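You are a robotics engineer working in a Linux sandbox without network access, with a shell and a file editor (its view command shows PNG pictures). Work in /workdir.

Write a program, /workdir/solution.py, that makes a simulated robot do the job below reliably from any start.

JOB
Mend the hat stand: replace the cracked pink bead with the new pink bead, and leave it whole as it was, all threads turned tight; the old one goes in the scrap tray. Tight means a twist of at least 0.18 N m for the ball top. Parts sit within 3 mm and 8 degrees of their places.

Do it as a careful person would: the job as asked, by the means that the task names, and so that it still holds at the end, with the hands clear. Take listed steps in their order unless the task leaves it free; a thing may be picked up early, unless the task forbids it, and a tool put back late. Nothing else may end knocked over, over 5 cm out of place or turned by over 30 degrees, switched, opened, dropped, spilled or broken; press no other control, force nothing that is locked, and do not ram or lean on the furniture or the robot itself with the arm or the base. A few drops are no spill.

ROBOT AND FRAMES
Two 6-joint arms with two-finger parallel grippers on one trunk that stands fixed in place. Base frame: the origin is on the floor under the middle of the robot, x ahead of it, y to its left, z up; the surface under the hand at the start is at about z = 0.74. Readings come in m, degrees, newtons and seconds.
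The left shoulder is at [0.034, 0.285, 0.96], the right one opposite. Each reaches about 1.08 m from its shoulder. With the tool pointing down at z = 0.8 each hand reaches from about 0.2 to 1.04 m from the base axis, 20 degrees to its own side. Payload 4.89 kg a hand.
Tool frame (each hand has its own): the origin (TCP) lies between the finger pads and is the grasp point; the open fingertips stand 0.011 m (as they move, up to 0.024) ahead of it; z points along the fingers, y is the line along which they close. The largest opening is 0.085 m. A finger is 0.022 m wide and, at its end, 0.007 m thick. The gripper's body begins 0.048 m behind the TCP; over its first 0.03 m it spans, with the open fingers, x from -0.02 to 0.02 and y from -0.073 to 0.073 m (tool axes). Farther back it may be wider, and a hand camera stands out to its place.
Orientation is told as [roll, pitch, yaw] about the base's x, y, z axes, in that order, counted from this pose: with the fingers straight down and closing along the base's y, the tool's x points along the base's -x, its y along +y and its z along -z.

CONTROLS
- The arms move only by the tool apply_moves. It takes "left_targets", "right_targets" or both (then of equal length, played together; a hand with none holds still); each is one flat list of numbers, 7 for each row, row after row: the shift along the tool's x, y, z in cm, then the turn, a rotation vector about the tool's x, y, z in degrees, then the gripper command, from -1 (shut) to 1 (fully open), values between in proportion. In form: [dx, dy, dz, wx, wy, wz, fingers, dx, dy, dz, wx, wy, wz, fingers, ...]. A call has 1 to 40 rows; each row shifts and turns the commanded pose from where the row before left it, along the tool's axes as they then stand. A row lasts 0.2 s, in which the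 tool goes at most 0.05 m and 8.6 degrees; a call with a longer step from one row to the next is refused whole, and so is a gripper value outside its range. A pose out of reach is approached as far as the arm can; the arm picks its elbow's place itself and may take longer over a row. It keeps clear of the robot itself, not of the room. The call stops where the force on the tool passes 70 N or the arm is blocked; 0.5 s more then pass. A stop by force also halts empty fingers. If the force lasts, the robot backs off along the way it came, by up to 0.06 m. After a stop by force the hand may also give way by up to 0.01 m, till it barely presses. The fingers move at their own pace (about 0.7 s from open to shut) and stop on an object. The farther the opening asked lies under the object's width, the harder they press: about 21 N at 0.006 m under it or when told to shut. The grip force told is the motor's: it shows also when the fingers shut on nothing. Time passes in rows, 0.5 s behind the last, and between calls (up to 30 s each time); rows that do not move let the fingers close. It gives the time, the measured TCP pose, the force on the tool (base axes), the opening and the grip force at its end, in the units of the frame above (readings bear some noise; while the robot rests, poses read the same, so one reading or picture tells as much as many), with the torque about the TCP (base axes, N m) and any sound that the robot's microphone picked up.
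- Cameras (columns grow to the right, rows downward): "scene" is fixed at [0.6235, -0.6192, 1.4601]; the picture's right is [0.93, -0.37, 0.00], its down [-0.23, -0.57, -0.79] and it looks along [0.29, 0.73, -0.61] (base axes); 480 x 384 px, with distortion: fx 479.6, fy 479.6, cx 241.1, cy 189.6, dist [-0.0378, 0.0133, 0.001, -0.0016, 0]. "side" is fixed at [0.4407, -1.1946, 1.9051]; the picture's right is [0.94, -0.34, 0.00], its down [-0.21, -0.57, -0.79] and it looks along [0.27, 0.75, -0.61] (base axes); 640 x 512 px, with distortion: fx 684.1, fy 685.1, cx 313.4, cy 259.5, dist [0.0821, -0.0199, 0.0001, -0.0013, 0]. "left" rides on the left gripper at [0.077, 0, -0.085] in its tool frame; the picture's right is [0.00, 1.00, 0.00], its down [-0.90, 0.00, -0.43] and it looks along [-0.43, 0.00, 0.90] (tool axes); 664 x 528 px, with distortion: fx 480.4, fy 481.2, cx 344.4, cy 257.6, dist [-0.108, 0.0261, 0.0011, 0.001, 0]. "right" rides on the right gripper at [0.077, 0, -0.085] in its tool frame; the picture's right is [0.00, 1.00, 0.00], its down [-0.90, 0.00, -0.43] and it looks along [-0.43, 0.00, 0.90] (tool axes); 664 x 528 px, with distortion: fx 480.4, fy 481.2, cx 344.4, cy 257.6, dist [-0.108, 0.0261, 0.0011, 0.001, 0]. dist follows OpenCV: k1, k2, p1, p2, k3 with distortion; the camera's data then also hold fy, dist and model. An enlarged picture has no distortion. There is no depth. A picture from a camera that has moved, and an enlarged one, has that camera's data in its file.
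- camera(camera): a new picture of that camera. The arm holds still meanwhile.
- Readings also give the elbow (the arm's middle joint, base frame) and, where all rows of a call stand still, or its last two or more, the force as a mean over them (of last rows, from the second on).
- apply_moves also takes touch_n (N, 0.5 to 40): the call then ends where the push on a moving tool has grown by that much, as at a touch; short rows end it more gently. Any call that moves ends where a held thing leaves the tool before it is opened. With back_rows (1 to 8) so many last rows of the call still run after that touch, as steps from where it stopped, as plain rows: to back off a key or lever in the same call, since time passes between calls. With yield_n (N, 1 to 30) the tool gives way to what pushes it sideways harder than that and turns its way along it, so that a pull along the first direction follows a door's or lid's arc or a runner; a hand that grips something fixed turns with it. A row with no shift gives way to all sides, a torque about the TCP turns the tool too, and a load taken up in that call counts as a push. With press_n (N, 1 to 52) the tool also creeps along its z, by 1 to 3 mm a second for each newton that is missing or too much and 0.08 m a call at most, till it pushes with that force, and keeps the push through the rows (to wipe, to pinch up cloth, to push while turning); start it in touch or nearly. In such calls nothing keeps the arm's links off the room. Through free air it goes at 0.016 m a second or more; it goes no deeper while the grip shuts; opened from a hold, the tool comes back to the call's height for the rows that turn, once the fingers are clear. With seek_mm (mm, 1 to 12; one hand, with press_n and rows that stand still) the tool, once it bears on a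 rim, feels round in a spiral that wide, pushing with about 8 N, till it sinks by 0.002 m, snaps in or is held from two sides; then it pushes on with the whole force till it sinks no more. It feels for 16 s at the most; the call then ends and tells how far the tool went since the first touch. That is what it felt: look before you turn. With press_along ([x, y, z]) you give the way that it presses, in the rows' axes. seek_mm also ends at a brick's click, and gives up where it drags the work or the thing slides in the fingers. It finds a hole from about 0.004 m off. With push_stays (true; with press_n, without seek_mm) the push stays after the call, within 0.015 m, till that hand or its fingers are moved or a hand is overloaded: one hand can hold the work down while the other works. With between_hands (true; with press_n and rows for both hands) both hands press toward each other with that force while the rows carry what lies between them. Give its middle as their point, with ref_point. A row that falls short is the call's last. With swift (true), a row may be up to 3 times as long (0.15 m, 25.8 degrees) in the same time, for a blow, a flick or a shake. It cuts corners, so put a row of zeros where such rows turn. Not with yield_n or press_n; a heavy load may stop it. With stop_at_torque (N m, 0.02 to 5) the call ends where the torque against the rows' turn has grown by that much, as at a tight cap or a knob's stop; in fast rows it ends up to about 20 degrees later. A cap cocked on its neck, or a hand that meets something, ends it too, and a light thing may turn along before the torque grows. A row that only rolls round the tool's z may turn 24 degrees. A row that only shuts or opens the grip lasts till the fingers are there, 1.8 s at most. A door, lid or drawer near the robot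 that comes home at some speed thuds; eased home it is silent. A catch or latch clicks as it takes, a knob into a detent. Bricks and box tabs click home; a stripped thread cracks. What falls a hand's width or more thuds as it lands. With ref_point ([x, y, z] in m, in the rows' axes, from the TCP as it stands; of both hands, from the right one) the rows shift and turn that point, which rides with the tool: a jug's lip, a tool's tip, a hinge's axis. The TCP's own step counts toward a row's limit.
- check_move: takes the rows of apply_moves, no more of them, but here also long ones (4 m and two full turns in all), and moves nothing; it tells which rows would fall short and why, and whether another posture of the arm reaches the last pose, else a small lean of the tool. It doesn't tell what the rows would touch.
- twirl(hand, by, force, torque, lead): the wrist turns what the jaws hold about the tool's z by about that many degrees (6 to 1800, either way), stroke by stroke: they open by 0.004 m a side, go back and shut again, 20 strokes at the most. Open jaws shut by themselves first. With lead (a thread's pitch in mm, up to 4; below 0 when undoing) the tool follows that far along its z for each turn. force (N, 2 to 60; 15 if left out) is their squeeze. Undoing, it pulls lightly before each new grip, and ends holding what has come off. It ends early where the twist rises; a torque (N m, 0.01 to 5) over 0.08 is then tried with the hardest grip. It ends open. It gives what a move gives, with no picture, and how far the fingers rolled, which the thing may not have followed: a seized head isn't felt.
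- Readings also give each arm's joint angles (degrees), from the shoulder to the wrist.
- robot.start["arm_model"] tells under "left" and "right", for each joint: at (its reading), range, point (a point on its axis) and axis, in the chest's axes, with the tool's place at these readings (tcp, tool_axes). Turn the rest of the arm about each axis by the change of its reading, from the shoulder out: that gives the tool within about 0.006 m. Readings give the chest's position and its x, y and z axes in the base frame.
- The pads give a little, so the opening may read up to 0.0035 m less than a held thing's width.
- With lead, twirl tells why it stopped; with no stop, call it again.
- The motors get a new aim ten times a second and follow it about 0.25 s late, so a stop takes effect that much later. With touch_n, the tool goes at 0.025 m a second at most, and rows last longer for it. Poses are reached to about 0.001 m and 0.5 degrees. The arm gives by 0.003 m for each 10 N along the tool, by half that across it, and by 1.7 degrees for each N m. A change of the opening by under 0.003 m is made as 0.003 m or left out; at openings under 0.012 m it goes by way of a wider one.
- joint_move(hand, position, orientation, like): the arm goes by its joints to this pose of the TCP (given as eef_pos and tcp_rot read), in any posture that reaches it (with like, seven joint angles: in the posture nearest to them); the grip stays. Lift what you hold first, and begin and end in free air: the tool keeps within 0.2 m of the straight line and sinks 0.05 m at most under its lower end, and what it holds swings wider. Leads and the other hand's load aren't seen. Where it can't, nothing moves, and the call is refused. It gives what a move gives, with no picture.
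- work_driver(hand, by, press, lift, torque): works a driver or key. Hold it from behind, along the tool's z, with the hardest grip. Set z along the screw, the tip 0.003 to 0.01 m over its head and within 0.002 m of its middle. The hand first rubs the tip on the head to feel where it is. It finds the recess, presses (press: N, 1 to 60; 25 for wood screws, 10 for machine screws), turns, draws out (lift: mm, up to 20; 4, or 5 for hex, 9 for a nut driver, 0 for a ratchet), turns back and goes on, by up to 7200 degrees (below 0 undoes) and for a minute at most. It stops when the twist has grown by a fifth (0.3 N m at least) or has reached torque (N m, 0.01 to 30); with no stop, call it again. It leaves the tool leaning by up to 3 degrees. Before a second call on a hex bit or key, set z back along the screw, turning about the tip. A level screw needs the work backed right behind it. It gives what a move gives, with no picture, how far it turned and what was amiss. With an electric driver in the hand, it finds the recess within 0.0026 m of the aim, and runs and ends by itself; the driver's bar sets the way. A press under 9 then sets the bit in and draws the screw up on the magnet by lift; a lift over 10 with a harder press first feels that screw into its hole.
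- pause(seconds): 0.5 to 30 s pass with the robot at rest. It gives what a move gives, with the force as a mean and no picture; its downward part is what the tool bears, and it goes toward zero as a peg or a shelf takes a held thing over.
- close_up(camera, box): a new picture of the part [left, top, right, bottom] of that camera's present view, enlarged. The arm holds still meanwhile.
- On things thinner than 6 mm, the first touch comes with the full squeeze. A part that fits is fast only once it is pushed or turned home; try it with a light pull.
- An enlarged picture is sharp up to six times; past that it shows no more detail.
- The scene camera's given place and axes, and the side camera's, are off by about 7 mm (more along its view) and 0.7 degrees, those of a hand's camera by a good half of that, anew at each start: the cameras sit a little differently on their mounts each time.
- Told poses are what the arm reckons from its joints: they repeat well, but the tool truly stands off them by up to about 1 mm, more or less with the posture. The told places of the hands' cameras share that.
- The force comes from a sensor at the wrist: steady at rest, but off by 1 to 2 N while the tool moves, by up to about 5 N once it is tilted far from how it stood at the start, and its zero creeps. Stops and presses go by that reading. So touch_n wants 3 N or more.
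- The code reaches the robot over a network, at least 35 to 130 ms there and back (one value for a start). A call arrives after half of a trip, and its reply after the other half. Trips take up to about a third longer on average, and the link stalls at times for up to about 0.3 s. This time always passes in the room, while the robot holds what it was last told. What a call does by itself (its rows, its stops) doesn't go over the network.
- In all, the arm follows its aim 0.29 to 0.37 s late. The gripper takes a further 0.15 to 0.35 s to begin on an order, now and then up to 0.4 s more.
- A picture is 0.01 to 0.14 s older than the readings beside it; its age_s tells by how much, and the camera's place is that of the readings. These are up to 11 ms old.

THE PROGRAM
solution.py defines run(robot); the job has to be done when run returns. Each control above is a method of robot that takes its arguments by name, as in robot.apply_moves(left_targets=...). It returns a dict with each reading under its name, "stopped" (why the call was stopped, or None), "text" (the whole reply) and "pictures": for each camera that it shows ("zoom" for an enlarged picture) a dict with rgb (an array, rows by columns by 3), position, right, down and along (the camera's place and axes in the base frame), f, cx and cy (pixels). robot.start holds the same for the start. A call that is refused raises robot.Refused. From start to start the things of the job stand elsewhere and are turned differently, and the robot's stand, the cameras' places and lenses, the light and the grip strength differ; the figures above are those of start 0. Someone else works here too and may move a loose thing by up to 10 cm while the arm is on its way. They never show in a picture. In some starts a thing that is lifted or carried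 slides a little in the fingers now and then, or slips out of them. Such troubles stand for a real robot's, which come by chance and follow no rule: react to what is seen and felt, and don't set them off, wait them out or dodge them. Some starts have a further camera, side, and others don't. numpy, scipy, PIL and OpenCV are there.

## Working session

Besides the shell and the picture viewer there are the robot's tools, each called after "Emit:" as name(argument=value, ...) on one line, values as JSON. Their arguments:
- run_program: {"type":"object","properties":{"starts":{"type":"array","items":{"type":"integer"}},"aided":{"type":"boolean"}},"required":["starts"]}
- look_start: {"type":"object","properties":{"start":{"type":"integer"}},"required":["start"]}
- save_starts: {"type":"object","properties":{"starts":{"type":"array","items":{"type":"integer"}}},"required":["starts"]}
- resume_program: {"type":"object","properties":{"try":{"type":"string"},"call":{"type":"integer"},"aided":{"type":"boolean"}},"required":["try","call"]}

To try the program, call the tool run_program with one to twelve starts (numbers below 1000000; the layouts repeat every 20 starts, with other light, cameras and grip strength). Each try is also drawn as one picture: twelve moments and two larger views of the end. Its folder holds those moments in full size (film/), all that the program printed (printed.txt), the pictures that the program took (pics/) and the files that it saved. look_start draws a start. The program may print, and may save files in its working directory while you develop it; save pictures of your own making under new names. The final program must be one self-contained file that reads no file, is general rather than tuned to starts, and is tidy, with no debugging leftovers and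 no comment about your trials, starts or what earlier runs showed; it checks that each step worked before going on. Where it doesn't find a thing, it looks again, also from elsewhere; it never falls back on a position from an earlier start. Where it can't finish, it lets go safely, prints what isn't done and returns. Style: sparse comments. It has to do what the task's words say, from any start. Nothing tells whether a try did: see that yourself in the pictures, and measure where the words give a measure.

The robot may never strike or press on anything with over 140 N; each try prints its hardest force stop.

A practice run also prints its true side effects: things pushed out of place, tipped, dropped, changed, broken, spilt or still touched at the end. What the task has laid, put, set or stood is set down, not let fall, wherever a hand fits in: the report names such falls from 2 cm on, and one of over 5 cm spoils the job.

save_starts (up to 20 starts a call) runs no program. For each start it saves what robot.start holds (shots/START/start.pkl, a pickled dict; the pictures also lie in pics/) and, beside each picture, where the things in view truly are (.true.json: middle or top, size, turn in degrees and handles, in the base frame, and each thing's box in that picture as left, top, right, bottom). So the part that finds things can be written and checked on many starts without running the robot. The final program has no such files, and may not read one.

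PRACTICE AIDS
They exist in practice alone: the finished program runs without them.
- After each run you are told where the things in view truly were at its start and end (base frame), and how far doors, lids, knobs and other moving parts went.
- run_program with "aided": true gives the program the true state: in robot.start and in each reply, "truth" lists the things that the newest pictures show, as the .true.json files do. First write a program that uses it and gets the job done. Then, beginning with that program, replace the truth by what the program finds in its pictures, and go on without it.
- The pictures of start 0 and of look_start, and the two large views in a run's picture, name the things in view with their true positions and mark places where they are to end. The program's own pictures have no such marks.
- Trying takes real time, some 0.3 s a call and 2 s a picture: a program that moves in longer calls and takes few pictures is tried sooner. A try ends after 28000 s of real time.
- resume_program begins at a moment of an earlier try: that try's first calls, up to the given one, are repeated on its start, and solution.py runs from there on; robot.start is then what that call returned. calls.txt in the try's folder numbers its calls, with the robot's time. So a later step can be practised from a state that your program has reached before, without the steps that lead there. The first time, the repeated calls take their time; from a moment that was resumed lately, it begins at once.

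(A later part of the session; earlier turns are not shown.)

```bash
cd /workdir && cat dev/build.sh && cat dev/a_core.py
```

```text
#!/bin/bash
# build.sh [extra dev files]: dev/sol.py is the clean program; solution.py = clean + extras
cd /workdir; cat dev/a_core.py dev/b_find.py dev/c_hand.py dev/d_job.py > dev/sol.py
cat dev/sol.py "$@" > solution.py; python -c "import ast;ast.parse(open('solution.py').read())"; wc -l dev/sol.py
"""Mend the hat stand: swap its cracked pink bead for the new one and screw the ball top tight again."""
import itertools
from typing import NamedTuple

import cv2
import numpy as np
from scipy.ndimage import gaussian_filter1d
from scipy.spatial.distance import cdist
from scipy.spatial.transform import Rotation

UP = np.array([0.0, 0.0, 1.0])
TOOL_DOWN = np.diag([-1.0, 1.0, -1.0])

# Turned shapes as rings of (height, radius) about their middle, in metres.
BEAD = np.array([(0.018 * h, np.sqrt(0.02305 ** 2 - (0.0169 * h) ** 2)) for h in np.linspace(-1, 1, 13)])
BALL = np.array([(h, np.sqrt(0.0275 ** 2 - h ** 2)) for h in 0.0275 * np.sin(np.linspace(-1.197, 1.197, 41))])
ROD = np.array([(-0.15, 0.004), (-0.001, 0.004), (0.0, 0.0032)])
FOOT_RADIUS, FOOT_HEIGHT, ROD_HEIGHT = 0.057, 0.018, 0.172
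TRAY_HALF, TRAY_HEIGHT, TRAY_FLOOR = np.array([0.055, 0.045]), 0.025, 0.004
THREAD_LEAD, THREAD_LENGTH = 0.00125, 0.008
TIGHT = 0.26

# The stretch of table that is searched, at about the height of the work board.
TABLE_MIDDLE, TABLE_REACH = np.array([0.74, 0.0, 0.749]), (0.33, 0.7)

YAWS, PITCHES = np.arange(-170, 171, 10), np.arange(-35, 56, 5)
STILL = [0.0] * 6


class Setback(Exception):
    """A step went wrong; a fresh look and another try may mend it."""


def norm(v):
    return np.linalg.norm(v, axis=-1)


def unit(v):
    return v / np.maximum(norm(v), 1e-12)[..., None]


def wrap(angle):
    return (angle + 180) % 360 - 180


def heading(angle):
    return np.array([np.cos(np.radians(angle)), np.sin(np.radians(angle)), 0.0])


def bearing(v):
    return np.degrees(np.arctan2(v[..., 1], v[..., 0]))


def dot(a, b):
    return (a * b).sum(-1)


def degrees_of(cosine):
    return np.degrees(np.arccos(np.clip(cosine, -1, 1)))


def orient(yaw, pitch=0.0, roll=0.0):
    angles = np.stack(np.broadcast_arrays(roll, pitch, yaw), -1)
    return Rotation.from_euler("xyz", angles, degrees=True).as_matrix() @ TOOL_DOWN


def spin(vector):
    return Rotation.from_rotvec(vector).as_matrix()


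def circle(axis, count):
    """Unit vectors all round an axis, or round each of many axes."""
    first = unit(np.cross(axis, [0.13, 0.99, 0.05]))[..., None, :]
    angles = np.linspace(0, 2 * np.pi, count, endpoint=False)[:, None]
    return np.cos(angles) * first + np.sin(angles) * np.cross(axis[..., None, :], first)


def sample(image, uv):
    flat = np.asarray(uv, np.float32).reshape(-1, 2)
    padded = np.resize(flat, (len(flat) // 1024 + 1, 1024, 2))
    values = cv2.remap(image, padded, None, cv2.INTER_LINEAR, borderMode=cv2.BORDER_REPLICATE)
    return values.reshape(-1, *image.shape[2:])[:len(flat)].reshape(np.shape(uv)[:-1] + image.shape[2:])


class View:
    """A picture with its camera's place, and a mask of what the robot's own hand hides."""

    def __init__(self, picture, eye=None, axes=None):
        self.rgb = cv2.GaussianBlur(picture["rgb"].astype(np.float32), (0, 0), 0.6)
        self.eye = np.array(picture["position"] if eye is None else eye, float)
        self.axes = np.array([picture[k] for k in ("right", "down", "along")] if axes is None else axes, float)
        self.focal = np.array([picture["f"], picture.get("fy", picture["f"])])
        self.middle = np.array([picture["cx"], picture["cy"]])
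        self.dist = np.array(picture.get("dist", np.zeros(5)), float)
        self.open = np.zeros(self.rgb.shape[:2], np.float32)
        self.open[3:-3, 3:-3] = 1
        self.tone = np.log(self.rgb + 10)
        self.red, self.blue = (self.tone[..., k] - self.tone[..., 1] for k in (0, 2))

    def colour(self, name):
        """How well each pixel fits a colour, from 0 to 1."""
        red, blue = self.red, self.blue
        excess = {"pink": np.minimum(red + blue - 0.14, red - 0.1), "teal": -red - 0.08,
                  "yellow": -blue - 1.5 * red - 0.25,
                  "wood": np.minimum(np.minimum(red - blue - 0.2, 0.2 - red - blue), 2.2 * red + blue + 0.3),
                  "grey": np.minimum(np.minimum(blue + 0.24, 0.3 - np.abs(red)),
                                     0.5 * (np.median(self.tone[..., 1]) - 0.1 - self.tone[..., 1]))}[name]
        return np.clip(excess / 0.08, 0, 1) * self.open

    def project(self, points):
        q = (points - self.eye) @ self.axes.T
        x, y = (np.clip(q[..., k] / np.maximum(q[..., 2], 1e-3), -1.5, 1.5) for k in (0, 1))
        k1, k2, p1, p2, _ = self.dist
        r2 = x * x + y * y
        gain = 1 + k1 * r2 + k2 * r2 * r2
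        u = x * gain + 2 * p1 * x * y + p2 * (r2 + 2 * x * x)
        v = y * gain + p1 * (r2 + 2 * y * y) + 2 * p2 * x * y
        return np.stack([u, v], -1) * self.focal + self.middle

    def ray(self, uv):
        flat = ((np.asarray(uv, float) - self.middle) / self.focal).reshape(-1, 1, 2)
        xy = cv2.undistortPoints(flat, np.eye(3), self.dist).reshape(np.shape(uv))
        return unit(np.concatenate([xy, np.ones_like(xy[..., :1])], -1) @ self.axes)

    def shows(self, points):
        return sample(self.open, self.project(points)) > 0.5

    def hide(self, points):
        hull = cv2.convexHull(np.round(self.project(points)).astype(np.int32))
        cv2.fillConvexPoly(self.open, hull, 0)


def find_edges(image, uv, outward, span, rising=False):
    """The strongest edge across each contour point, and its contrast."""
    steps = np.arange(-span - 2, span + 2.01, 0.5)
    line = uv[:, None] + outward[:, None] * steps[:, None]
    aside = outward[:, None, ::-1] * [1, -1]
    profile = sum(sample(image, line + k * aside) for k in (-1.2, 0, 1.2)) / 3
    slope = gaussian_filter1d(profile, 2.0, axis=1, order=1, mode="nearest")
    power = slope.sum(-1) if rising else norm(slope)
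    level = norm(gaussian_filter1d(profile, 3.0, axis=1, mode="nearest")) + 40
    best = 4 + np.argmax((power / level * (1 - 0.5 * (steps / (span + 2)) ** 2))[:, 4:-4], axis=1)
    index = np.arange(len(uv))
    before, peak, after = (power[index, best + k] for k in (-1, 0, 1))
    shift = np.clip(0.5 * (before - after) / np.minimum(before - 2 * peak + after, -1e-9), -1, 1)
    return uv + outward * (steps[best] + 0.5 * shift)[:, None], peak / level[index, best]


def fit(views, contour, place, turn, leeway, spans, rising=False, near=1.0):
    """Shift and turn a model until its contour lies on the pictures' edges.

    contour(view, place, turn) gives points and the normals of their planes of sight; leeway is
    the doubt in the first place and turn. Returns place, turn and the share of the contour found.
    """
    moved, prior, share = np.zeros(6), np.diag(1 / np.square(leeway)), 0.0
    for span in spans:
        rows, gaps, contrasts = [], [], []
        for view in views:
            points, normals = contour(view, place, turn)
            seen = view.shows(points)
            if seen.sum() < 8:
                continue
            points, normals = points[seen], normals[seen]
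            uv = view.project(points)
            edges, contrast = find_edges(view.rgb, uv, unit(view.project(points + 1e-4 * normals) - uv), span, rising)
            scale = view.focal[0] / norm(points - view.eye)
            rows.append(np.c_[normals, np.cross(points - place, normals)] * scale[:, None])
            gaps.append((view.ray(edges) * normals).sum(1) * view.focal[0])
            contrasts.append(contrast)
        if not rows:
            return place, turn, 0.0
        rows, gaps, contrasts = (np.concatenate(a) for a in (rows, gaps, contrasts))
        step = np.zeros(6)
        for width in np.geomspace(span, max(span / 5, 0.6), 8):
            weights = np.clip(contrasts / 0.01, 0, 1) / (1 + ((gaps - rows @ step) / width) ** 2) ** 2 / width ** 2
            step = np.linalg.solve(rows.T * weights @ rows + prior, rows.T @ (weights * gaps) - prior @ moved)
        share = np.mean((np.abs(gaps - rows @ step) < near) & (contrasts > 0.004))
        place, turn, moved = place + step[:3], spin(step[3:]) @ turn, moved + step
    return place, turn, share


def silhouette(view, shape, centre, axis, count=64):
    """Outline of a convex turned shape, given as rings (height, radius)."""
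    far, sight = norm(centre - view.eye), unit(centre - view.eye)
    normals = across = circle(sight, count)
    for _ in range(3):
        along = normals @ axis
        radial = normals - np.outer(along, axis)
        extent = np.outer(along, shape[:, 0]) + np.outer(norm(radial), shape[:, 1])
        sine = np.minimum(extent.max(1, keepdims=True) / far, 0.9)
        normals = np.sqrt(1 - sine ** 2) * across - sine * sight
    rings = shape[extent.argmax(1)]
    return centre + rings[:, :1] * axis + rings[:, 1:] * unit(radial), normals


def lines(view, points, tangents):
    return points, unit(np.cross(tangents, points - view.eye))


def rim(view, centre, axis, radius, count):
    spokes = circle(axis, count)
    return lines(view, centre + radius * spokes, np.cross(axis, spokes))


def join(parts):
    return tuple(np.concatenate(a) for a in zip(*parts))


def finger_edges(view, place, turn, width):
    """Straight edges of the two open finger pads."""
    ends = [((-11.1, 0, 2), (-11.1, 0, -20), 12), ((-5, 0, 11.4), (6, 0, 11.4), 10),
            ((9.5, 1, 9.7), (9.5, 5, 9.7), 8), ((11, 6.3, 6), (11, 6.3, 2), 5)]
    parts = []
    for side, (first, last, count) in itertools.product((1, -1), ends):
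        local = (np.linspace(first, last, count) / 1000 + [0, width / 2, 0]) * [1, side, 1]
        points = place + local @ turn.T
        normals = lines(view, points, points[-1] - points[0])[1]
        inside = place + turn @ [0, side * (width / 2 + 0.003), -0.005]
        parts.append((points, normals * np.sign(normals @ (view.eye - inside))[:, None]))
    return join(parts)
```

```bash
cd /workdir && cat dev/b_find.py
```

```text
def frame(axis):
    first = circle(axis, 1)[0]
    return np.c_[first, np.cross(axis, first), axis]


def unhidden(view, contour, balls):
    """The part of a contour that none of these balls (x, y, z, radius) stands in front of."""
    points, normals = contour
    sight, seen = unit(points - view.eye), np.ones(len(points), bool)
    for ball in balls:
        seen &= (norm(np.cross(sight, ball[:3] - view.eye)) > ball[3] + 0.001) | (
            sight @ (ball[:3] - view.eye) > norm(points - view.eye))
    return points[seen], normals[seen]


def grid(middle, reach, step=0.0025):
    x, y = (np.arange(-r, r + step / 2, step) for r in np.broadcast_to(reach, 2))
    return middle + np.stack(np.meshgrid(x, y, [0.0], indexing="ij"), -1).reshape(-1, 3)


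def balls_at(points, radius):
    points = np.reshape(points, (-1, 3))
    return np.c_[points, np.full(len(points), radius)]


def peaks(places, scores, least, count=3):
    found = []
    while len(found) < count and len(scores) and scores.max() > least:
        found.append(places[scores.argmax()])
        scores = np.where(norm(places - found[-1]) > 0.015, scores, 0)
    return found


def pixels(view, place, length):
    return max(4, round(length * view.focal[0] / norm(place - view.eye)))


def spans_for(view, place, doubt=0.003):
    first = pixels(view, place, doubt)
    return first, max(3, first // 2), 3, 2


class Sighting(NamedTuple):
    share: float
    place: np.ndarray
    axis: np.ndarray


def best_of(sightings):
    return max(sightings, key=lambda sighting: sighting.share, default=None)


class Thing:
    """Something on the table; while it is lost, its place is the last that was known, if any."""
    place, axis, lost = None, UP, True


class Part(Thing):
    """A bead or the ball top. The seat is where its middle should lie in the tool's frame."""

    def __init__(self, name, colour, shape):
        self.name, self.colour, self.shape = name, colour, shape
        self.half, self.radius = shape[:, 0].max(), shape[:, 1].max()
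        self.opening = 2 * self.radius + 0.014
        self.seat = np.array([-0.001, 0, 0.008]) if shape is BEAD else np.zeros(3)
        self.axis_known, self.mistaken = True, []

    def balls(self):
        return balls_at(self.place, self.radius)

    def tilt(self, axis):
        return degrees_of(np.abs(axis[..., 2]) if self.shape is BEAD else axis[..., 2])

    def rest_height(self, axis):
        return self.half if min(self.tilt(axis), self.tilt(-axis)) < 15 else self.radius

    def contour(self, view, place, axis):
        parts = [silhouette(view, self.shape, place, axis)]
        if self.shape is BEAD:
            for end in (axis, -axis):
                face, spokes = place + self.half * end, circle(end, 32)
                points, normals = rim(view, face, end, BEAD[0, 1], 32)
                facing = unit(view.eye - face) @ end
                seen = (facing > 0) | (dot(unit(view.eye - points), spokes + end) > 0.2)
                parts.append((points[seen], normals[seen]))
                if facing > 0.4:
                    parts.append(rim(view, face, end, 0.0058, 16))
        return join(parts)

    def likeness(self, view, places):
        """How much each place looks like this part's middle, by colour and by a round outline."""
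        scores, some = np.zeros(len(places)), np.flatnonzero(view.shows(places))
        spokes, colour = circle(unit(places[some] - view.eye), 20) * self.radius, view.colour(self.colour)
        inside = np.maximum(*(sample(colour, view.project(places[some, None] + k * spokes[:, ::2]))
                              for k in (0.6, 0.83))).mean(1)
        some, spokes, inside = some[inside > 0.3], spokes[inside > 0.3], inside[inside > 0.3]
        if not len(some):
            return scores
        middle, edge = view.project(places[some, None]), view.project(places[some, None] + spokes)
        blur = 0.05 * np.median(norm(edge - middle))
        gx, gy = (cv2.Sobel(cv2.GaussianBlur(view.tone, (0, 0), 0.5 * blur), -1, *d) * blur for d in ((1, 0), (0, 1)))
        tensor = np.stack([dot(gx, gx) - dot(gy, gy), 2 * dot(gx, gy), dot(gx, gx) + dot(gy, gy)], -1)
        along, across, total = np.moveaxis(sample(cv2.GaussianBlur(tensor, (0, 0), blur), edge), -1, 0)
        x, y = np.moveaxis(unit(edge - middle), -1, 0)
        roundness = ((x * x - y * y) * along + 2 * x * y * across) / (total + 0.05) * sample(view.open, edge)
        scores[some] = roundness.mean(1) * np.minimum(inside / 0.6, 1)
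        return scores

    def measure(self, views, place, axis, tilt=1e-4, cover=()):
        def contour(view, place, turn):
            return unhidden(view, self.contour(view, place, turn[:, 2]), cover)

        leeway = [0.005] * 3 + [tilt if self.shape is BEAD else 1e-4] * 3
        place, turn, share = fit(views, contour, place, frame(axis), leeway, spans_for(views[0], place))
        return Sighting(share, place, turn[:, 2])

    def find(self, view, places, cover=()):
        """The part, standing or lying, if its middle is at one of these places."""
        for guess in peaks(places, self.likeness(view, places), 0.35 if self.shape is BEAD else 0.55):
            best = self.measure([view], guess, UP if self.shape is BEAD else self.axis, cover=cover)
            if self.shape is BEAD and best.share < 0.8:
                lying = best_of(self.measure([view], guess + 0.004 * UP, heading(a), 0.3, cover)
                                for a in range(0, 180, 30))
                best = lying if lying.share > best.share + 0.05 and self.tilt(lying.axis) > 15 else best
            if best.share > 0.62 and view.shows(best.place + self.radius * circle(view.axes[2], 12)).mean() > 0.6:
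                return best
        return None


def find_hole(view, middle):
    """The direction of the ball's threaded hole, if this view shows it."""
    sight = unit(view.eye - middle)
    ways = np.concatenate([np.cos(a) * sight + np.sin(a) * circle(sight, int(1 + 200 * np.sin(a)))
                           for a in np.radians(np.arange(0, 64, 1.5))])
    mouths, spokes = middle + BALL[-1, 0] * ways[:, None], circle(ways, 10)
    light = view.tone.mean(2)
    inner, outer = (view.project(mouths + r * spokes) for r in (0.0028, 0.0056))
    depth = np.sort(sample(light, outer) - sample(light, inner), axis=1)[:, 1] * sample(view.open, outer).min(1)
    if depth.max() < 0.2:
        return None
    return unit(ways[(depth > 0.6 * depth.max()) & (ways @ ways[depth.argmax()] > 0.98)].sum(0))


class Stand(Thing):
    """The foot and its rod, with the parts on it from the bottom up; lift is how far the ball is unscrewed."""
    name = "hat stand"

    def __init__(self, stack):
        self.stack, self.lift = stack, 0.0

    @property
    def tip(self):
        return self.place + UP * ROD_HEIGHT

    def height(self, part):
        """The height of a part's middle, where it is on the rod or would come to be."""
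        below = self.stack.index(part) if part in self.stack else len(self.stack)
        if part.shape is BALL:
            return FOOT_HEIGHT + 8 * BEAD[-1, 0] + part.half + self.lift
        return FOOT_HEIGHT + (2 * below + 1) * part.half

    def seat(self, part):
        return self.place + UP * self.height(part)

    def balls(self, skip=()):
        rings = [self.place + UP * FOOT_HEIGHT / 2 + r * circle(UP, count) for r, count in ((0.048, 24), (0.03, 12))]
        rod = np.linspace(self.place + UP * 0.09, self.tip - UP * 0.003, 12)
        return np.concatenate([balls_at(np.concatenate(rings), FOOT_HEIGHT / 2), balls_at(rod, 0.005),
                               *(balls_at(self.seat(part), part.radius) for part in self.stack if part not in skip)])

    def contour(self, view, foot, _):
        balls = [balls_at(foot + UP * self.height(part), part.radius)[0] for part in self.stack]
        contours = [rim(view, foot + UP * (FOOT_HEIGHT - 0.0015), UP, FOOT_RADIUS, 32)]
        if self.stack[-1].shape is BEAD:
            contours.append(silhouette(view, ROD, foot + UP * ROD_HEIGHT, UP, 32))
        contours = [unhidden(view, contour, balls) for contour in contours]
        for k, part in enumerate(self.stack):
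            contours.append(unhidden(view, part.contour(view, balls[k][:3], UP), balls[k + 1:]))
        return join(contours)

    def find(self, view, middle, reach, rise):
        places, top = grid(middle, reach), UP * self.height(self.stack[-1])
        scores = sum(part.likeness(view, places + UP * self.height(part)) for part in self.stack if part.colour)
        sightings = []
        for foot in peaks(places, scores, 0.3) + [middle] * (not self.lost):
            for doubt in (0.006, 0.002):
                foot, _, share = fit([view], self.contour, np.r_[foot[:2], middle[2]], np.eye(3),
                                     [0.004, 0.004, rise] + [1e-4] * 3, spans_for(view, foot + top, doubt), near=1.6)
            if share > 0.58 and view.shows(foot + top):
                sightings.append(Sighting(share, foot, UP))
        return best_of(sightings)


class Tray(Thing):
    """The scrap tray: the middle of its underside, and the way its long side runs."""
    name = "scrap tray"

    @property
    def turn(self):
        return np.c_[self.axis, np.cross(UP, self.axis), UP]

    @staticmethod
    def sides(place, turn, count, corner):
        for k, sign in itertools.product((0, 1), (1, -1)):
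            run = np.linspace(-1, 1, count)[:, None] * (TRAY_HALF[1 - k] - corner) * turn[:, 1 - k]
            yield place + sign * TRAY_HALF[k] * turn[:, k] + run, turn[:, 1 - k], sign * turn[:, k]

    def balls(self):
        return np.concatenate([balls_at(points + UP * (TRAY_HEIGHT - 0.003) - 0.001 * facing, 0.003)
                               for points, _, facing in self.sides(self.place, self.turn, 14, 0.002)])

    def holds(self, places):
        return np.all(np.abs((places - self.place) @ self.turn)[..., :2] < TRAY_HALF - 0.005, axis=-1)

    def contour(self, view, place, turn):
        parts = []
        for points, run, facing in self.sides(place, turn, 12, 0.008):
            if (view.eye - points[0]) @ facing < 0:
                points = points + UP * TRAY_HEIGHT
            normals = lines(view, points, run)[1]
            parts.append((points, normals * np.sign(normals @ facing)[:, None]))
        return join(parts)

    def find(self, view, middle, reach):
        step, size = 0.002, 2 * TRAY_HALF
        places = grid(middle + UP * TRAY_HEIGHT / 2, reach, step)
        rows = len(np.unique(places[:, 0]))
        grey = (sample(view.colour("grey"), view.project(places)) > 0.5).reshape(rows, -1).astype(np.uint8)
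        grey = cv2.morphologyEx(grey, cv2.MORPH_OPEN, np.ones((2, 2), np.uint8))
        for outline in cv2.findContours(grey, cv2.RETR_EXTERNAL, cv2.CHAIN_APPROX_SIMPLE)[0]:
            corners = cv2.boxPoints(cv2.minAreaRect(outline))[:, ::-1] * step
            sides = np.diff(corners[:3], axis=0)
            if np.any(np.abs(np.sort(norm(sides))[::-1] - size - 0.015) > 0.03):
                continue
            guess = np.r_[places[0, :2] + corners.mean(0), middle[2]]
            spans = [pixels(view, guess, doubt) for doubt in (0.01, 0.007, 0.005)]
            place, turn, share = max((fit([view], self.contour, guess, spin(UP * np.radians(bearing(side))),
                                          [0.01, 0.01, 0.001, 1e-4, 1e-4, 0.2], spans, True, 0.7 * spans[-1])
                                      for side in sides), key=lambda result: result[2])
            if share > 0.7 and view.shows(self.contour(view, place, turn)[0]).mean() > 0.85:
                return Sighting(share, place, heading(bearing(turn[:, 0])))
        return None


class Bench:
    """What is known of the things on the table."""

    def __init__(self):
        self.cracked, self.new = Part("cracked pink bead", "pink", BEAD), Part("new pink bead", "pink", BEAD)
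        self.teal, self.ball = Part("teal bead", "teal", BEAD), Part("ball top", "wood", BALL)
        self.stand = Stand([Part("white bead", None, BEAD), Part("yellow bead", "yellow", BEAD),
                            self.cracked, self.teal, self.ball])
        self.tray, self.loose = Tray(), [self.new]
        self.level, self.level_known = TABLE_MIDDLE[2], False
        self.spots = None

    @property
    def things(self):
        return [self.stand, self.tray, *self.loose]

    @property
    def known(self):
        return [thing for thing in self.things if not thing.lost]

    @property
    def missing(self):
        return [thing for thing in self.things if thing.lost]

    def where(self, part):
        return self.stand.seat(part) if part in self.stand.stack else part.place

    def take(self, part):
        (self.loose if part in self.loose else self.stand.stack).remove(part)

    def lose(self, thing):
        if thing in self.loose:
            thing.mistaken = thing.mistaken[-1:] + [thing.place]
        thing.lost = True
        return Setback(f"the {thing.name} is not where it was")

    def room(self, balls, skip=()):
        """For each set of balls, the least gap to the things on the table and to what stands behind them."""
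        if self.stand.place is None:
            return np.ones(len(balls))
        others = np.concatenate([self.stand.balls(skip)] + [thing.balls() for thing in self.known
                                                            if thing not in (self.stand, *skip)])
        gaps = (cdist(balls[..., :3].reshape(-1, 3), others[:, :3]) - others[:, 3]).min(1).reshape(len(balls), -1)
        behind = self.stand.place[0] + 0.2 + 0.3 * (balls[..., 2] - self.level) - balls[..., 0]
        return (np.minimum(gaps, behind) - balls[..., 3]).min(1)

    def find(self, view, thing):
        """Look for a thing round its place or, if it is lost, all over the table."""
        middle, reach = (TABLE_MIDDLE, TABLE_REACH) if thing.lost else (thing.place, 0.115)
        middle = np.r_[middle[:2], self.level]
        if thing is self.stand:
            return thing.find(view, middle, reach, 0.0002 if self.level_known else 0.008)
        if self.stand.lost:
            return None
        if thing is self.tray:
            return thing.find(view, middle, np.add(reach, 0.08))
        places = grid(middle + UP * thing.half, reach)
        places[norm((places - self.stand.place)[:, :2]) < FOOT_RADIUS, 2] += FOOT_HEIGHT
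        others = [np.r_[self.where(other), other.radius] for other in self.stand.stack + self.known
                  if isinstance(other, Part) and other is not thing]
        for other in [other[:3] for other in others] + thing.mistaken * thing.lost:
            places = places[norm(np.cross(unit(places - view.eye), other - view.eye)) > 0.02]
        return thing.find(view, places, others)

    def put(self, thing, found):
        if thing is self.tray and thing.place is not None:
            for part in self.loose:
                if not part.lost and thing.holds(part.place):
                    part.place = part.place + (found.place - thing.place) * [1, 1, 0]
        thing.place, thing.axis, thing.lost = found.place, found.axis, False
        if thing is self.stand and not self.level_known:
            self.level = found.place[2]

    def notice(self, view, wanted=None):
        """Follow things that were moved and measure the wanted one anew. True if that one was seen."""
        seen = False
        for thing in self.known:
            found = self.find(view, thing)
            if found and (thing is wanted or found.share > 0.7 and norm((found.place - thing.place)[:2]) > 0.012):
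                self.put(thing, found)
                seen |= thing is wanted
        hole = find_hole(view, self.ball.place) if seen and wanted is self.ball else None
        if hole is not None:
            self.ball.axis, self.ball.axis_known = -hole, True
        return seen

    def seek(self, view):
        """Look for the missing things; a part that slipped may also have stayed on the rod."""
        for thing in self.missing:
            if thing in self.loose and not self.stand.lost and self.on_rod(view, thing):
                self.loose.remove(thing)
                self.stand.stack.append(thing)
                thing.axis, thing.axis_known = UP, True
                continue
            found = self.find(view, thing)
            if found:
                self.put(thing, found)

    def on_rod(self, view, part):
        seat = self.stand.seat(part)
        if part.shape is BALL and len(self.stand.stack) < 4:
            return False
        found = part.find(view, grid(seat, 0.01))
        return found is not None and norm(found.place - seat) < 0.012

    def map_board(self, views):
        """Note the places on the work board, each with its distance from the board's edge and from clutter."""
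        step = 0.005
        places = grid(self.stand.place, (0.2, 0.5), step)
        bare = np.zeros(len(places), bool)
        for view in views:
            hue = sample(cv2.GaussianBlur(view.red + 0.6 * view.blue, (0, 0), 2), view.project(places))
            shown = view.shows(places)
            around = shown & (np.abs(norm(places - self.stand.place) - 0.135) < 0.065)
            if around.sum() > 100:
                bare |= shown & (hue < np.median(hue[around]) + 0.03)
        bare = cv2.medianBlur(bare.reshape(len(np.unique(places[:, 0])), -1).astype(np.uint8), 3)
        margin = step * cv2.distanceTransform(np.pad(bare, 1), cv2.DIST_L2, 3)[1:-1, 1:-1]
        self.spots = np.c_[places[:, :2], margin.ravel()]

    def free_spot(self, part, hands):
        """A place on the board where a part can wait: clear of the rest, near the stand, in reach of these hands."""
        places = self.spots[:, :2]
        away = places - self.stand.place[:2]
        merit = 4 * np.minimum(self.spots[:, 2] - 0.045, 0) - 0.1 * norm(away) - 0.15 * np.abs(away[:, 0] + 0.03)
        for thing in self.known:
            if thing is not part:
                merit += 2 * np.minimum(norm(places - thing.place[:2]) - (0.11 if thing in self.loose else 0.14), 0)
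        for hand in hands:
            merit += 3 * np.minimum((0.92 if part.shape is BEAD else 0.84) - norm(places - hand.shoulder[:2]), 0)
        return np.r_[places[merit.argmax()], self.level]
```

```bash
cd /workdir && cat dev/c_hand.py
```

```text
class Pose(NamedTuple):
    """A tool pose, or an array of them. The yaw is not wrapped, since the wrist has end stops."""
    place: np.ndarray
    yaw: float
    pitch: float

    @property
    def turn(self):
        return orient(self.yaw, self.pitch)

    def shifted(self, by):
        return self._replace(place=self.place + by)

    def back(self, length):
        return self.shifted(-length * self.turn[..., 2])

    def at(self, index):
        return Pose(*(field[index] for field in self))


def aimed(point, offset, yaw, pitch):
    """The pose that brings an offset in the tool's frame to a point."""
    return Pose(point - orient(yaw, pitch) @ offset, yaw, pitch)


def between(start, end, step):
    count = max(norm(end.place - start.place) / step, np.hypot(end.yaw - start.yaw, end.pitch - start.pitch) / 7.5)
    return Pose(*(np.linspace(a, b, int(count) + 2) for a, b in zip(start, end)))


def fingertip(width):
    return 0.057 * np.sqrt(1 - (width / 0.114 - 0.1045) ** 2) - 0.0327


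def gripper_balls(width):
    """The gripper and its camera as balls (x, y, z, radius) in the tool's frame."""
    pad, tip = width / 2, fingertip(width)
    finger = np.array([(x, pad + 0.0035, tip - 0.004, 0.004) for x in (-0.007, 0, 0.007)] + [
        (-0.005, pad + 0.007, tip - 0.015, 0.007), (0.005, pad + 0.007, tip - 0.015, 0.007),
        (0, pad + 0.011, tip - 0.032, 0.013), (0, pad + 0.014, -0.048, 0.02), (0, 0.03, -0.07, 0.022)])
    body = [(0, 0, -0.07, 0.022), (0, 0, -0.1, 0.04), (0, 0, -0.135, 0.045), (0, 0, -0.18, 0.045),
            (0, 0, -0.24, 0.07), (0.077, 0, -0.095, 0.03), (-0.055, 0, -0.105, 0.025)]
    return np.concatenate([finger, finger * [1, -1, 1, 1], body])


class Hand:
    """One arm with its gripper, its camera and the part it holds."""

    def __init__(self, robot, side, readings):
        self.robot, self.side, self.readings = robot, side, readings
        self.sign = 1 if side == "left" else -1
        self.shoulder = np.add(readings["chest position"], readings["arm_model"][side]["point"][0])
        self.rest = Pose(np.array([0.52, 0.33 * self.sign, 1.18]), -25.0 * self.sign, -22.0)
        self.opening, self.load, self.seat, self.load_axis = 0.085, None, None, None
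        picture = readings["pictures"][side]
        self.camera_axes = np.array([picture[k] for k in ("right", "down", "along")]) @ self.turn
        self.camera_eye = (picture["position"] - self.reading("eef_pos")) @ self.turn

    def reading(self, name):
        return np.array(self.readings[f"{self.side}_{name}"], float)

    @property
    def turn(self):
        roll, pitch, yaw = self.reading("tcp_rot")
        return orient(yaw, pitch, roll)

    @property
    def pose(self):
        _, pitch, yaw = self.reading("tcp_rot")
        pose = Pose(self.reading("eef_pos"), yaw, pitch)
        guess = bearing(self.arm(pose)[0]) + self.sign * self.reading("joint angles")[6]
        return pose._replace(yaw=guess + wrap(yaw - guess))

    @property
    def held(self):
        return self.reading("eef_pos") + self.turn @ self.seat

    def arm(self, pose):
        """The way the arm points, the axis of its wrist's second joint, and that joint's place."""
        along = pose.turn[..., 2]
        wrist = pose.place - 0.242 * along - self.shoulder
        angle = np.radians(bearing(wrist)) + self.sign * np.arcsin(0.134 / np.maximum(norm(wrist[..., :2]), 0.134))
        ahead = np.stack([np.cos(angle), np.sin(angle), 0 * angle], -1)
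        link = unit(np.cross(along, np.cross(UP, ahead)))
        return ahead, link, wrist - 0.1 * link

    def azimuth(self, point):
        return bearing(self.arm(Pose(point, 0.0, 0.0))[0])

    def slack(self, pose):
        """How much farther the arm could stretch; negative where it cannot take the pose."""
        ahead, link, joint = self.arm(pose)
        roll = np.degrees(np.arctan2(-dot(pose.turn[..., 1], link), -dot(pose.turn[..., 0], link)))
        rough = pose.yaw - bearing(ahead)
        stretch = np.hypot(dot(joint, ahead), joint[..., 2])
        return np.where((np.abs(rough + wrap(roll - rough)) < 172) & (stretch > 0.25), 0.808 - stretch, -1)

    def balls(self, poses, opening=None):
        """Gripper, wrist and forearm as balls for an array of poses: as they are, or empty at this opening."""
        local = gripper_balls(opening or max(self.opening, self.reading("width")))
        if self.load and not opening:
            local = np.concatenate([local, balls_at(self.seat, self.load.radius)])
        ahead, _, joint = self.arm(poses)
        forearm = joint + 0.134 * self.sign * np.cross(UP, ahead)
        links = self.shoulder + np.stack([joint, (joint + forearm) / 2, forearm, 0.87 * forearm, 0.74 * forearm], 1)
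        middles = np.concatenate([poses.place[:, None] + local[:, :3] @ poses.turn.swapaxes(1, 2), links], 1)
        return np.dstack([middles, np.tile(np.r_[local[:, 3], [0.055] * 5], (len(middles), 1))])

    def call(self, name, **arguments):
        reply = getattr(self.robot, name)(**arguments)
        self.readings.update(reply)
        if self.load and not self.gripping():
            raise Setback(f"the {self.load.name} slipped out of the fingers")
        return reply["stopped"]

    def gripping(self):
        return self.reading("width") > self.opening + 0.003

    def pause(self, seconds=0.5):
        self.call("pause", seconds=seconds)

    def send(self, rows, **stops):
        """Play rows of shifts and turns. True if one of the stops asked for ended them."""
        fingers = float(np.clip(self.opening / 0.0425 - 1, -1, 1))
        for first in range(0, len(rows), 40):
            targets = [float(x) for row in rows[first:first + 40] for x in (*row, fingers)]
            stopped = self.call("apply_moves", **{f"{self.side}_targets": targets}, **stops)
            if stopped and stops and ("as much as was asked" in stopped or "torque grew" in stopped):
                return True
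            if stopped:
                raise Setback(f"the {self.side} arm stopped: {stopped}")
        return False

    def rows(self, route, step):
        rows, place, turn = [], self.reading("eef_pos"), self.turn
        for start, end in zip([self.pose, *route], route):
            path = between(start, end, step)
            for next_place, next_turn in zip(path.place[1:], path.turn[1:]):
                rows.append([*((next_place - place) @ turn * 100),
                             *Rotation.from_matrix(turn.T @ next_turn).as_rotvec(degrees=True)])
                place, turn = next_place, next_turn
        return rows

    def move(self, *route, step=0.035, **stops):
        return self.send(self.rows(route, step) + [STILL], **stops)

    def settle(self, goal, within=0.0003):
        for _ in range(4):
            pose = self.pose
            if norm(pose.place - goal.place) < within and np.hypot(pose.yaw - goal.yaw, pose.pitch - goal.pitch) < 1:
                return
            self.move(goal, step=0.01)
        if norm(self.pose.place - goal.place) > 0.002:
            raise Setback(f"the {self.side} hand does not get to its place")

    def nudge(self, shift):
        self.send([[*(shift @ self.turn * 100), 0, 0, 0]] + [STILL] * 3)

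    def twist(self, angle, rate, rise=0.0, pivot=np.zeros(3), **stops):
        """Turn about the upright line through a point in the tool's frame."""
        count = max(1, int(np.ceil(abs(angle) / rate)))
        axis = UP @ self.turn if abs(self.pose.pitch) > 2 else -UP
        turn = axis * angle / count
        shift = pivot - spin(np.radians(turn)) @ pivot + axis * rise / count
        return self.send([[*(100 * shift), *turn]] * count + [STILL], **stops)

    def set_opening(self, opening):
        if abs(opening - self.opening) > 0.001:
            self.opening = opening
            self.send([STILL])

    def close_on(self, part):
        self.set_opening(2 * part.radius - 0.014)
        if abs(self.reading("width") - 2 * part.radius + 0.0015) > 0.004:
            raise Setback(f"the fingers did not close well on the {part.name}")

    def hold(self, part, found):
        self.load = part
        self.seat, self.load_axis = (found.place - self.reading("eef_pos")) @ self.turn, found.axis @ self.turn

    def let_go(self):
        part, self.load = self.load, None
        part.place, part.axis, part.lost = self.held, self.turn @ self.load_axis, False
        self.set_opening(part.opening)

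    def picture(self):
        self.pause()
        return self.robot.camera(camera=self.side)["pictures"][self.side]

    def calibrate(self, pictures):
        """Find how the camera truly sits on the gripper, from the open fingers in its pictures."""
        mean = dict(pictures[0], rgb=np.mean([picture["rgb"] for picture in pictures], 0))
        place, turn, share = fit([View(mean, self.camera_eye, self.camera_axes)],
                                 lambda *args: finger_edges(*args, self.reading("width")), np.zeros(3), np.eye(3),
                                 [0.003] * 3 + [0.004] * 3, (35, 14, 6, 3), rising=True)
        if share > 0.7:
            self.camera_eye, self.camera_axes = (self.camera_eye - place) @ turn, self.camera_axes @ turn
        return share > 0.7

    def view(self, picture):
        return View(picture, self.reading("eef_pos") + self.turn @ self.camera_eye, self.camera_axes @ self.turn.T)

    def look(self):
        """A fresh view; it also tells how the held part sits in the fingers."""
        view = self.view(self.picture())
        if self.load:
            found = self.spot(view, self.load, self.held, self.turn @ self.load_axis)
            if found:
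                self.hold(self.load, found)
        return self.masked(view)

    def spot(self, view, part, place, axis):
        """Measure a part that is between the fingers."""
        best = part.measure([view], place, axis, 0.08)
        if best.share < 0.75:
            slides = itertools.product(np.arange(-0.008, 0.009, 0.004), [0], np.arange(-0.004, 0.013, 0.004))
            best = best_of([best] + [part.measure([view], place + self.turn @ slide, axis, 0.15) for slide in slides])
        return best if best.share > 0.55 else None

    def masked(self, view):
        pad, tip = self.reading("width") / 2, fingertip(self.reading("width"))
        boxes = [((-0.012, 0.012), (pad - 0.001, pad + 0.008), (-0.03, tip + 0.001)),
                 ((-0.01, 0.01), (pad, pad + 0.016), (-0.04, tip - 0.012)),
                 ((-0.02, 0.02), (pad + 0.003, 0.08), (-0.06, tip - 0.035))]
        for side, box in itertools.product((1, -1), boxes):
            view.hide(self.reading("eef_pos") + (np.array(list(itertools.product(*box))) * [1, side, 1]) @ self.turn.T)
        if self.load:
            view.hide(self.held + 1.08 * self.load.radius * circle(unit(self.held - view.eye), 24))
        return view
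```

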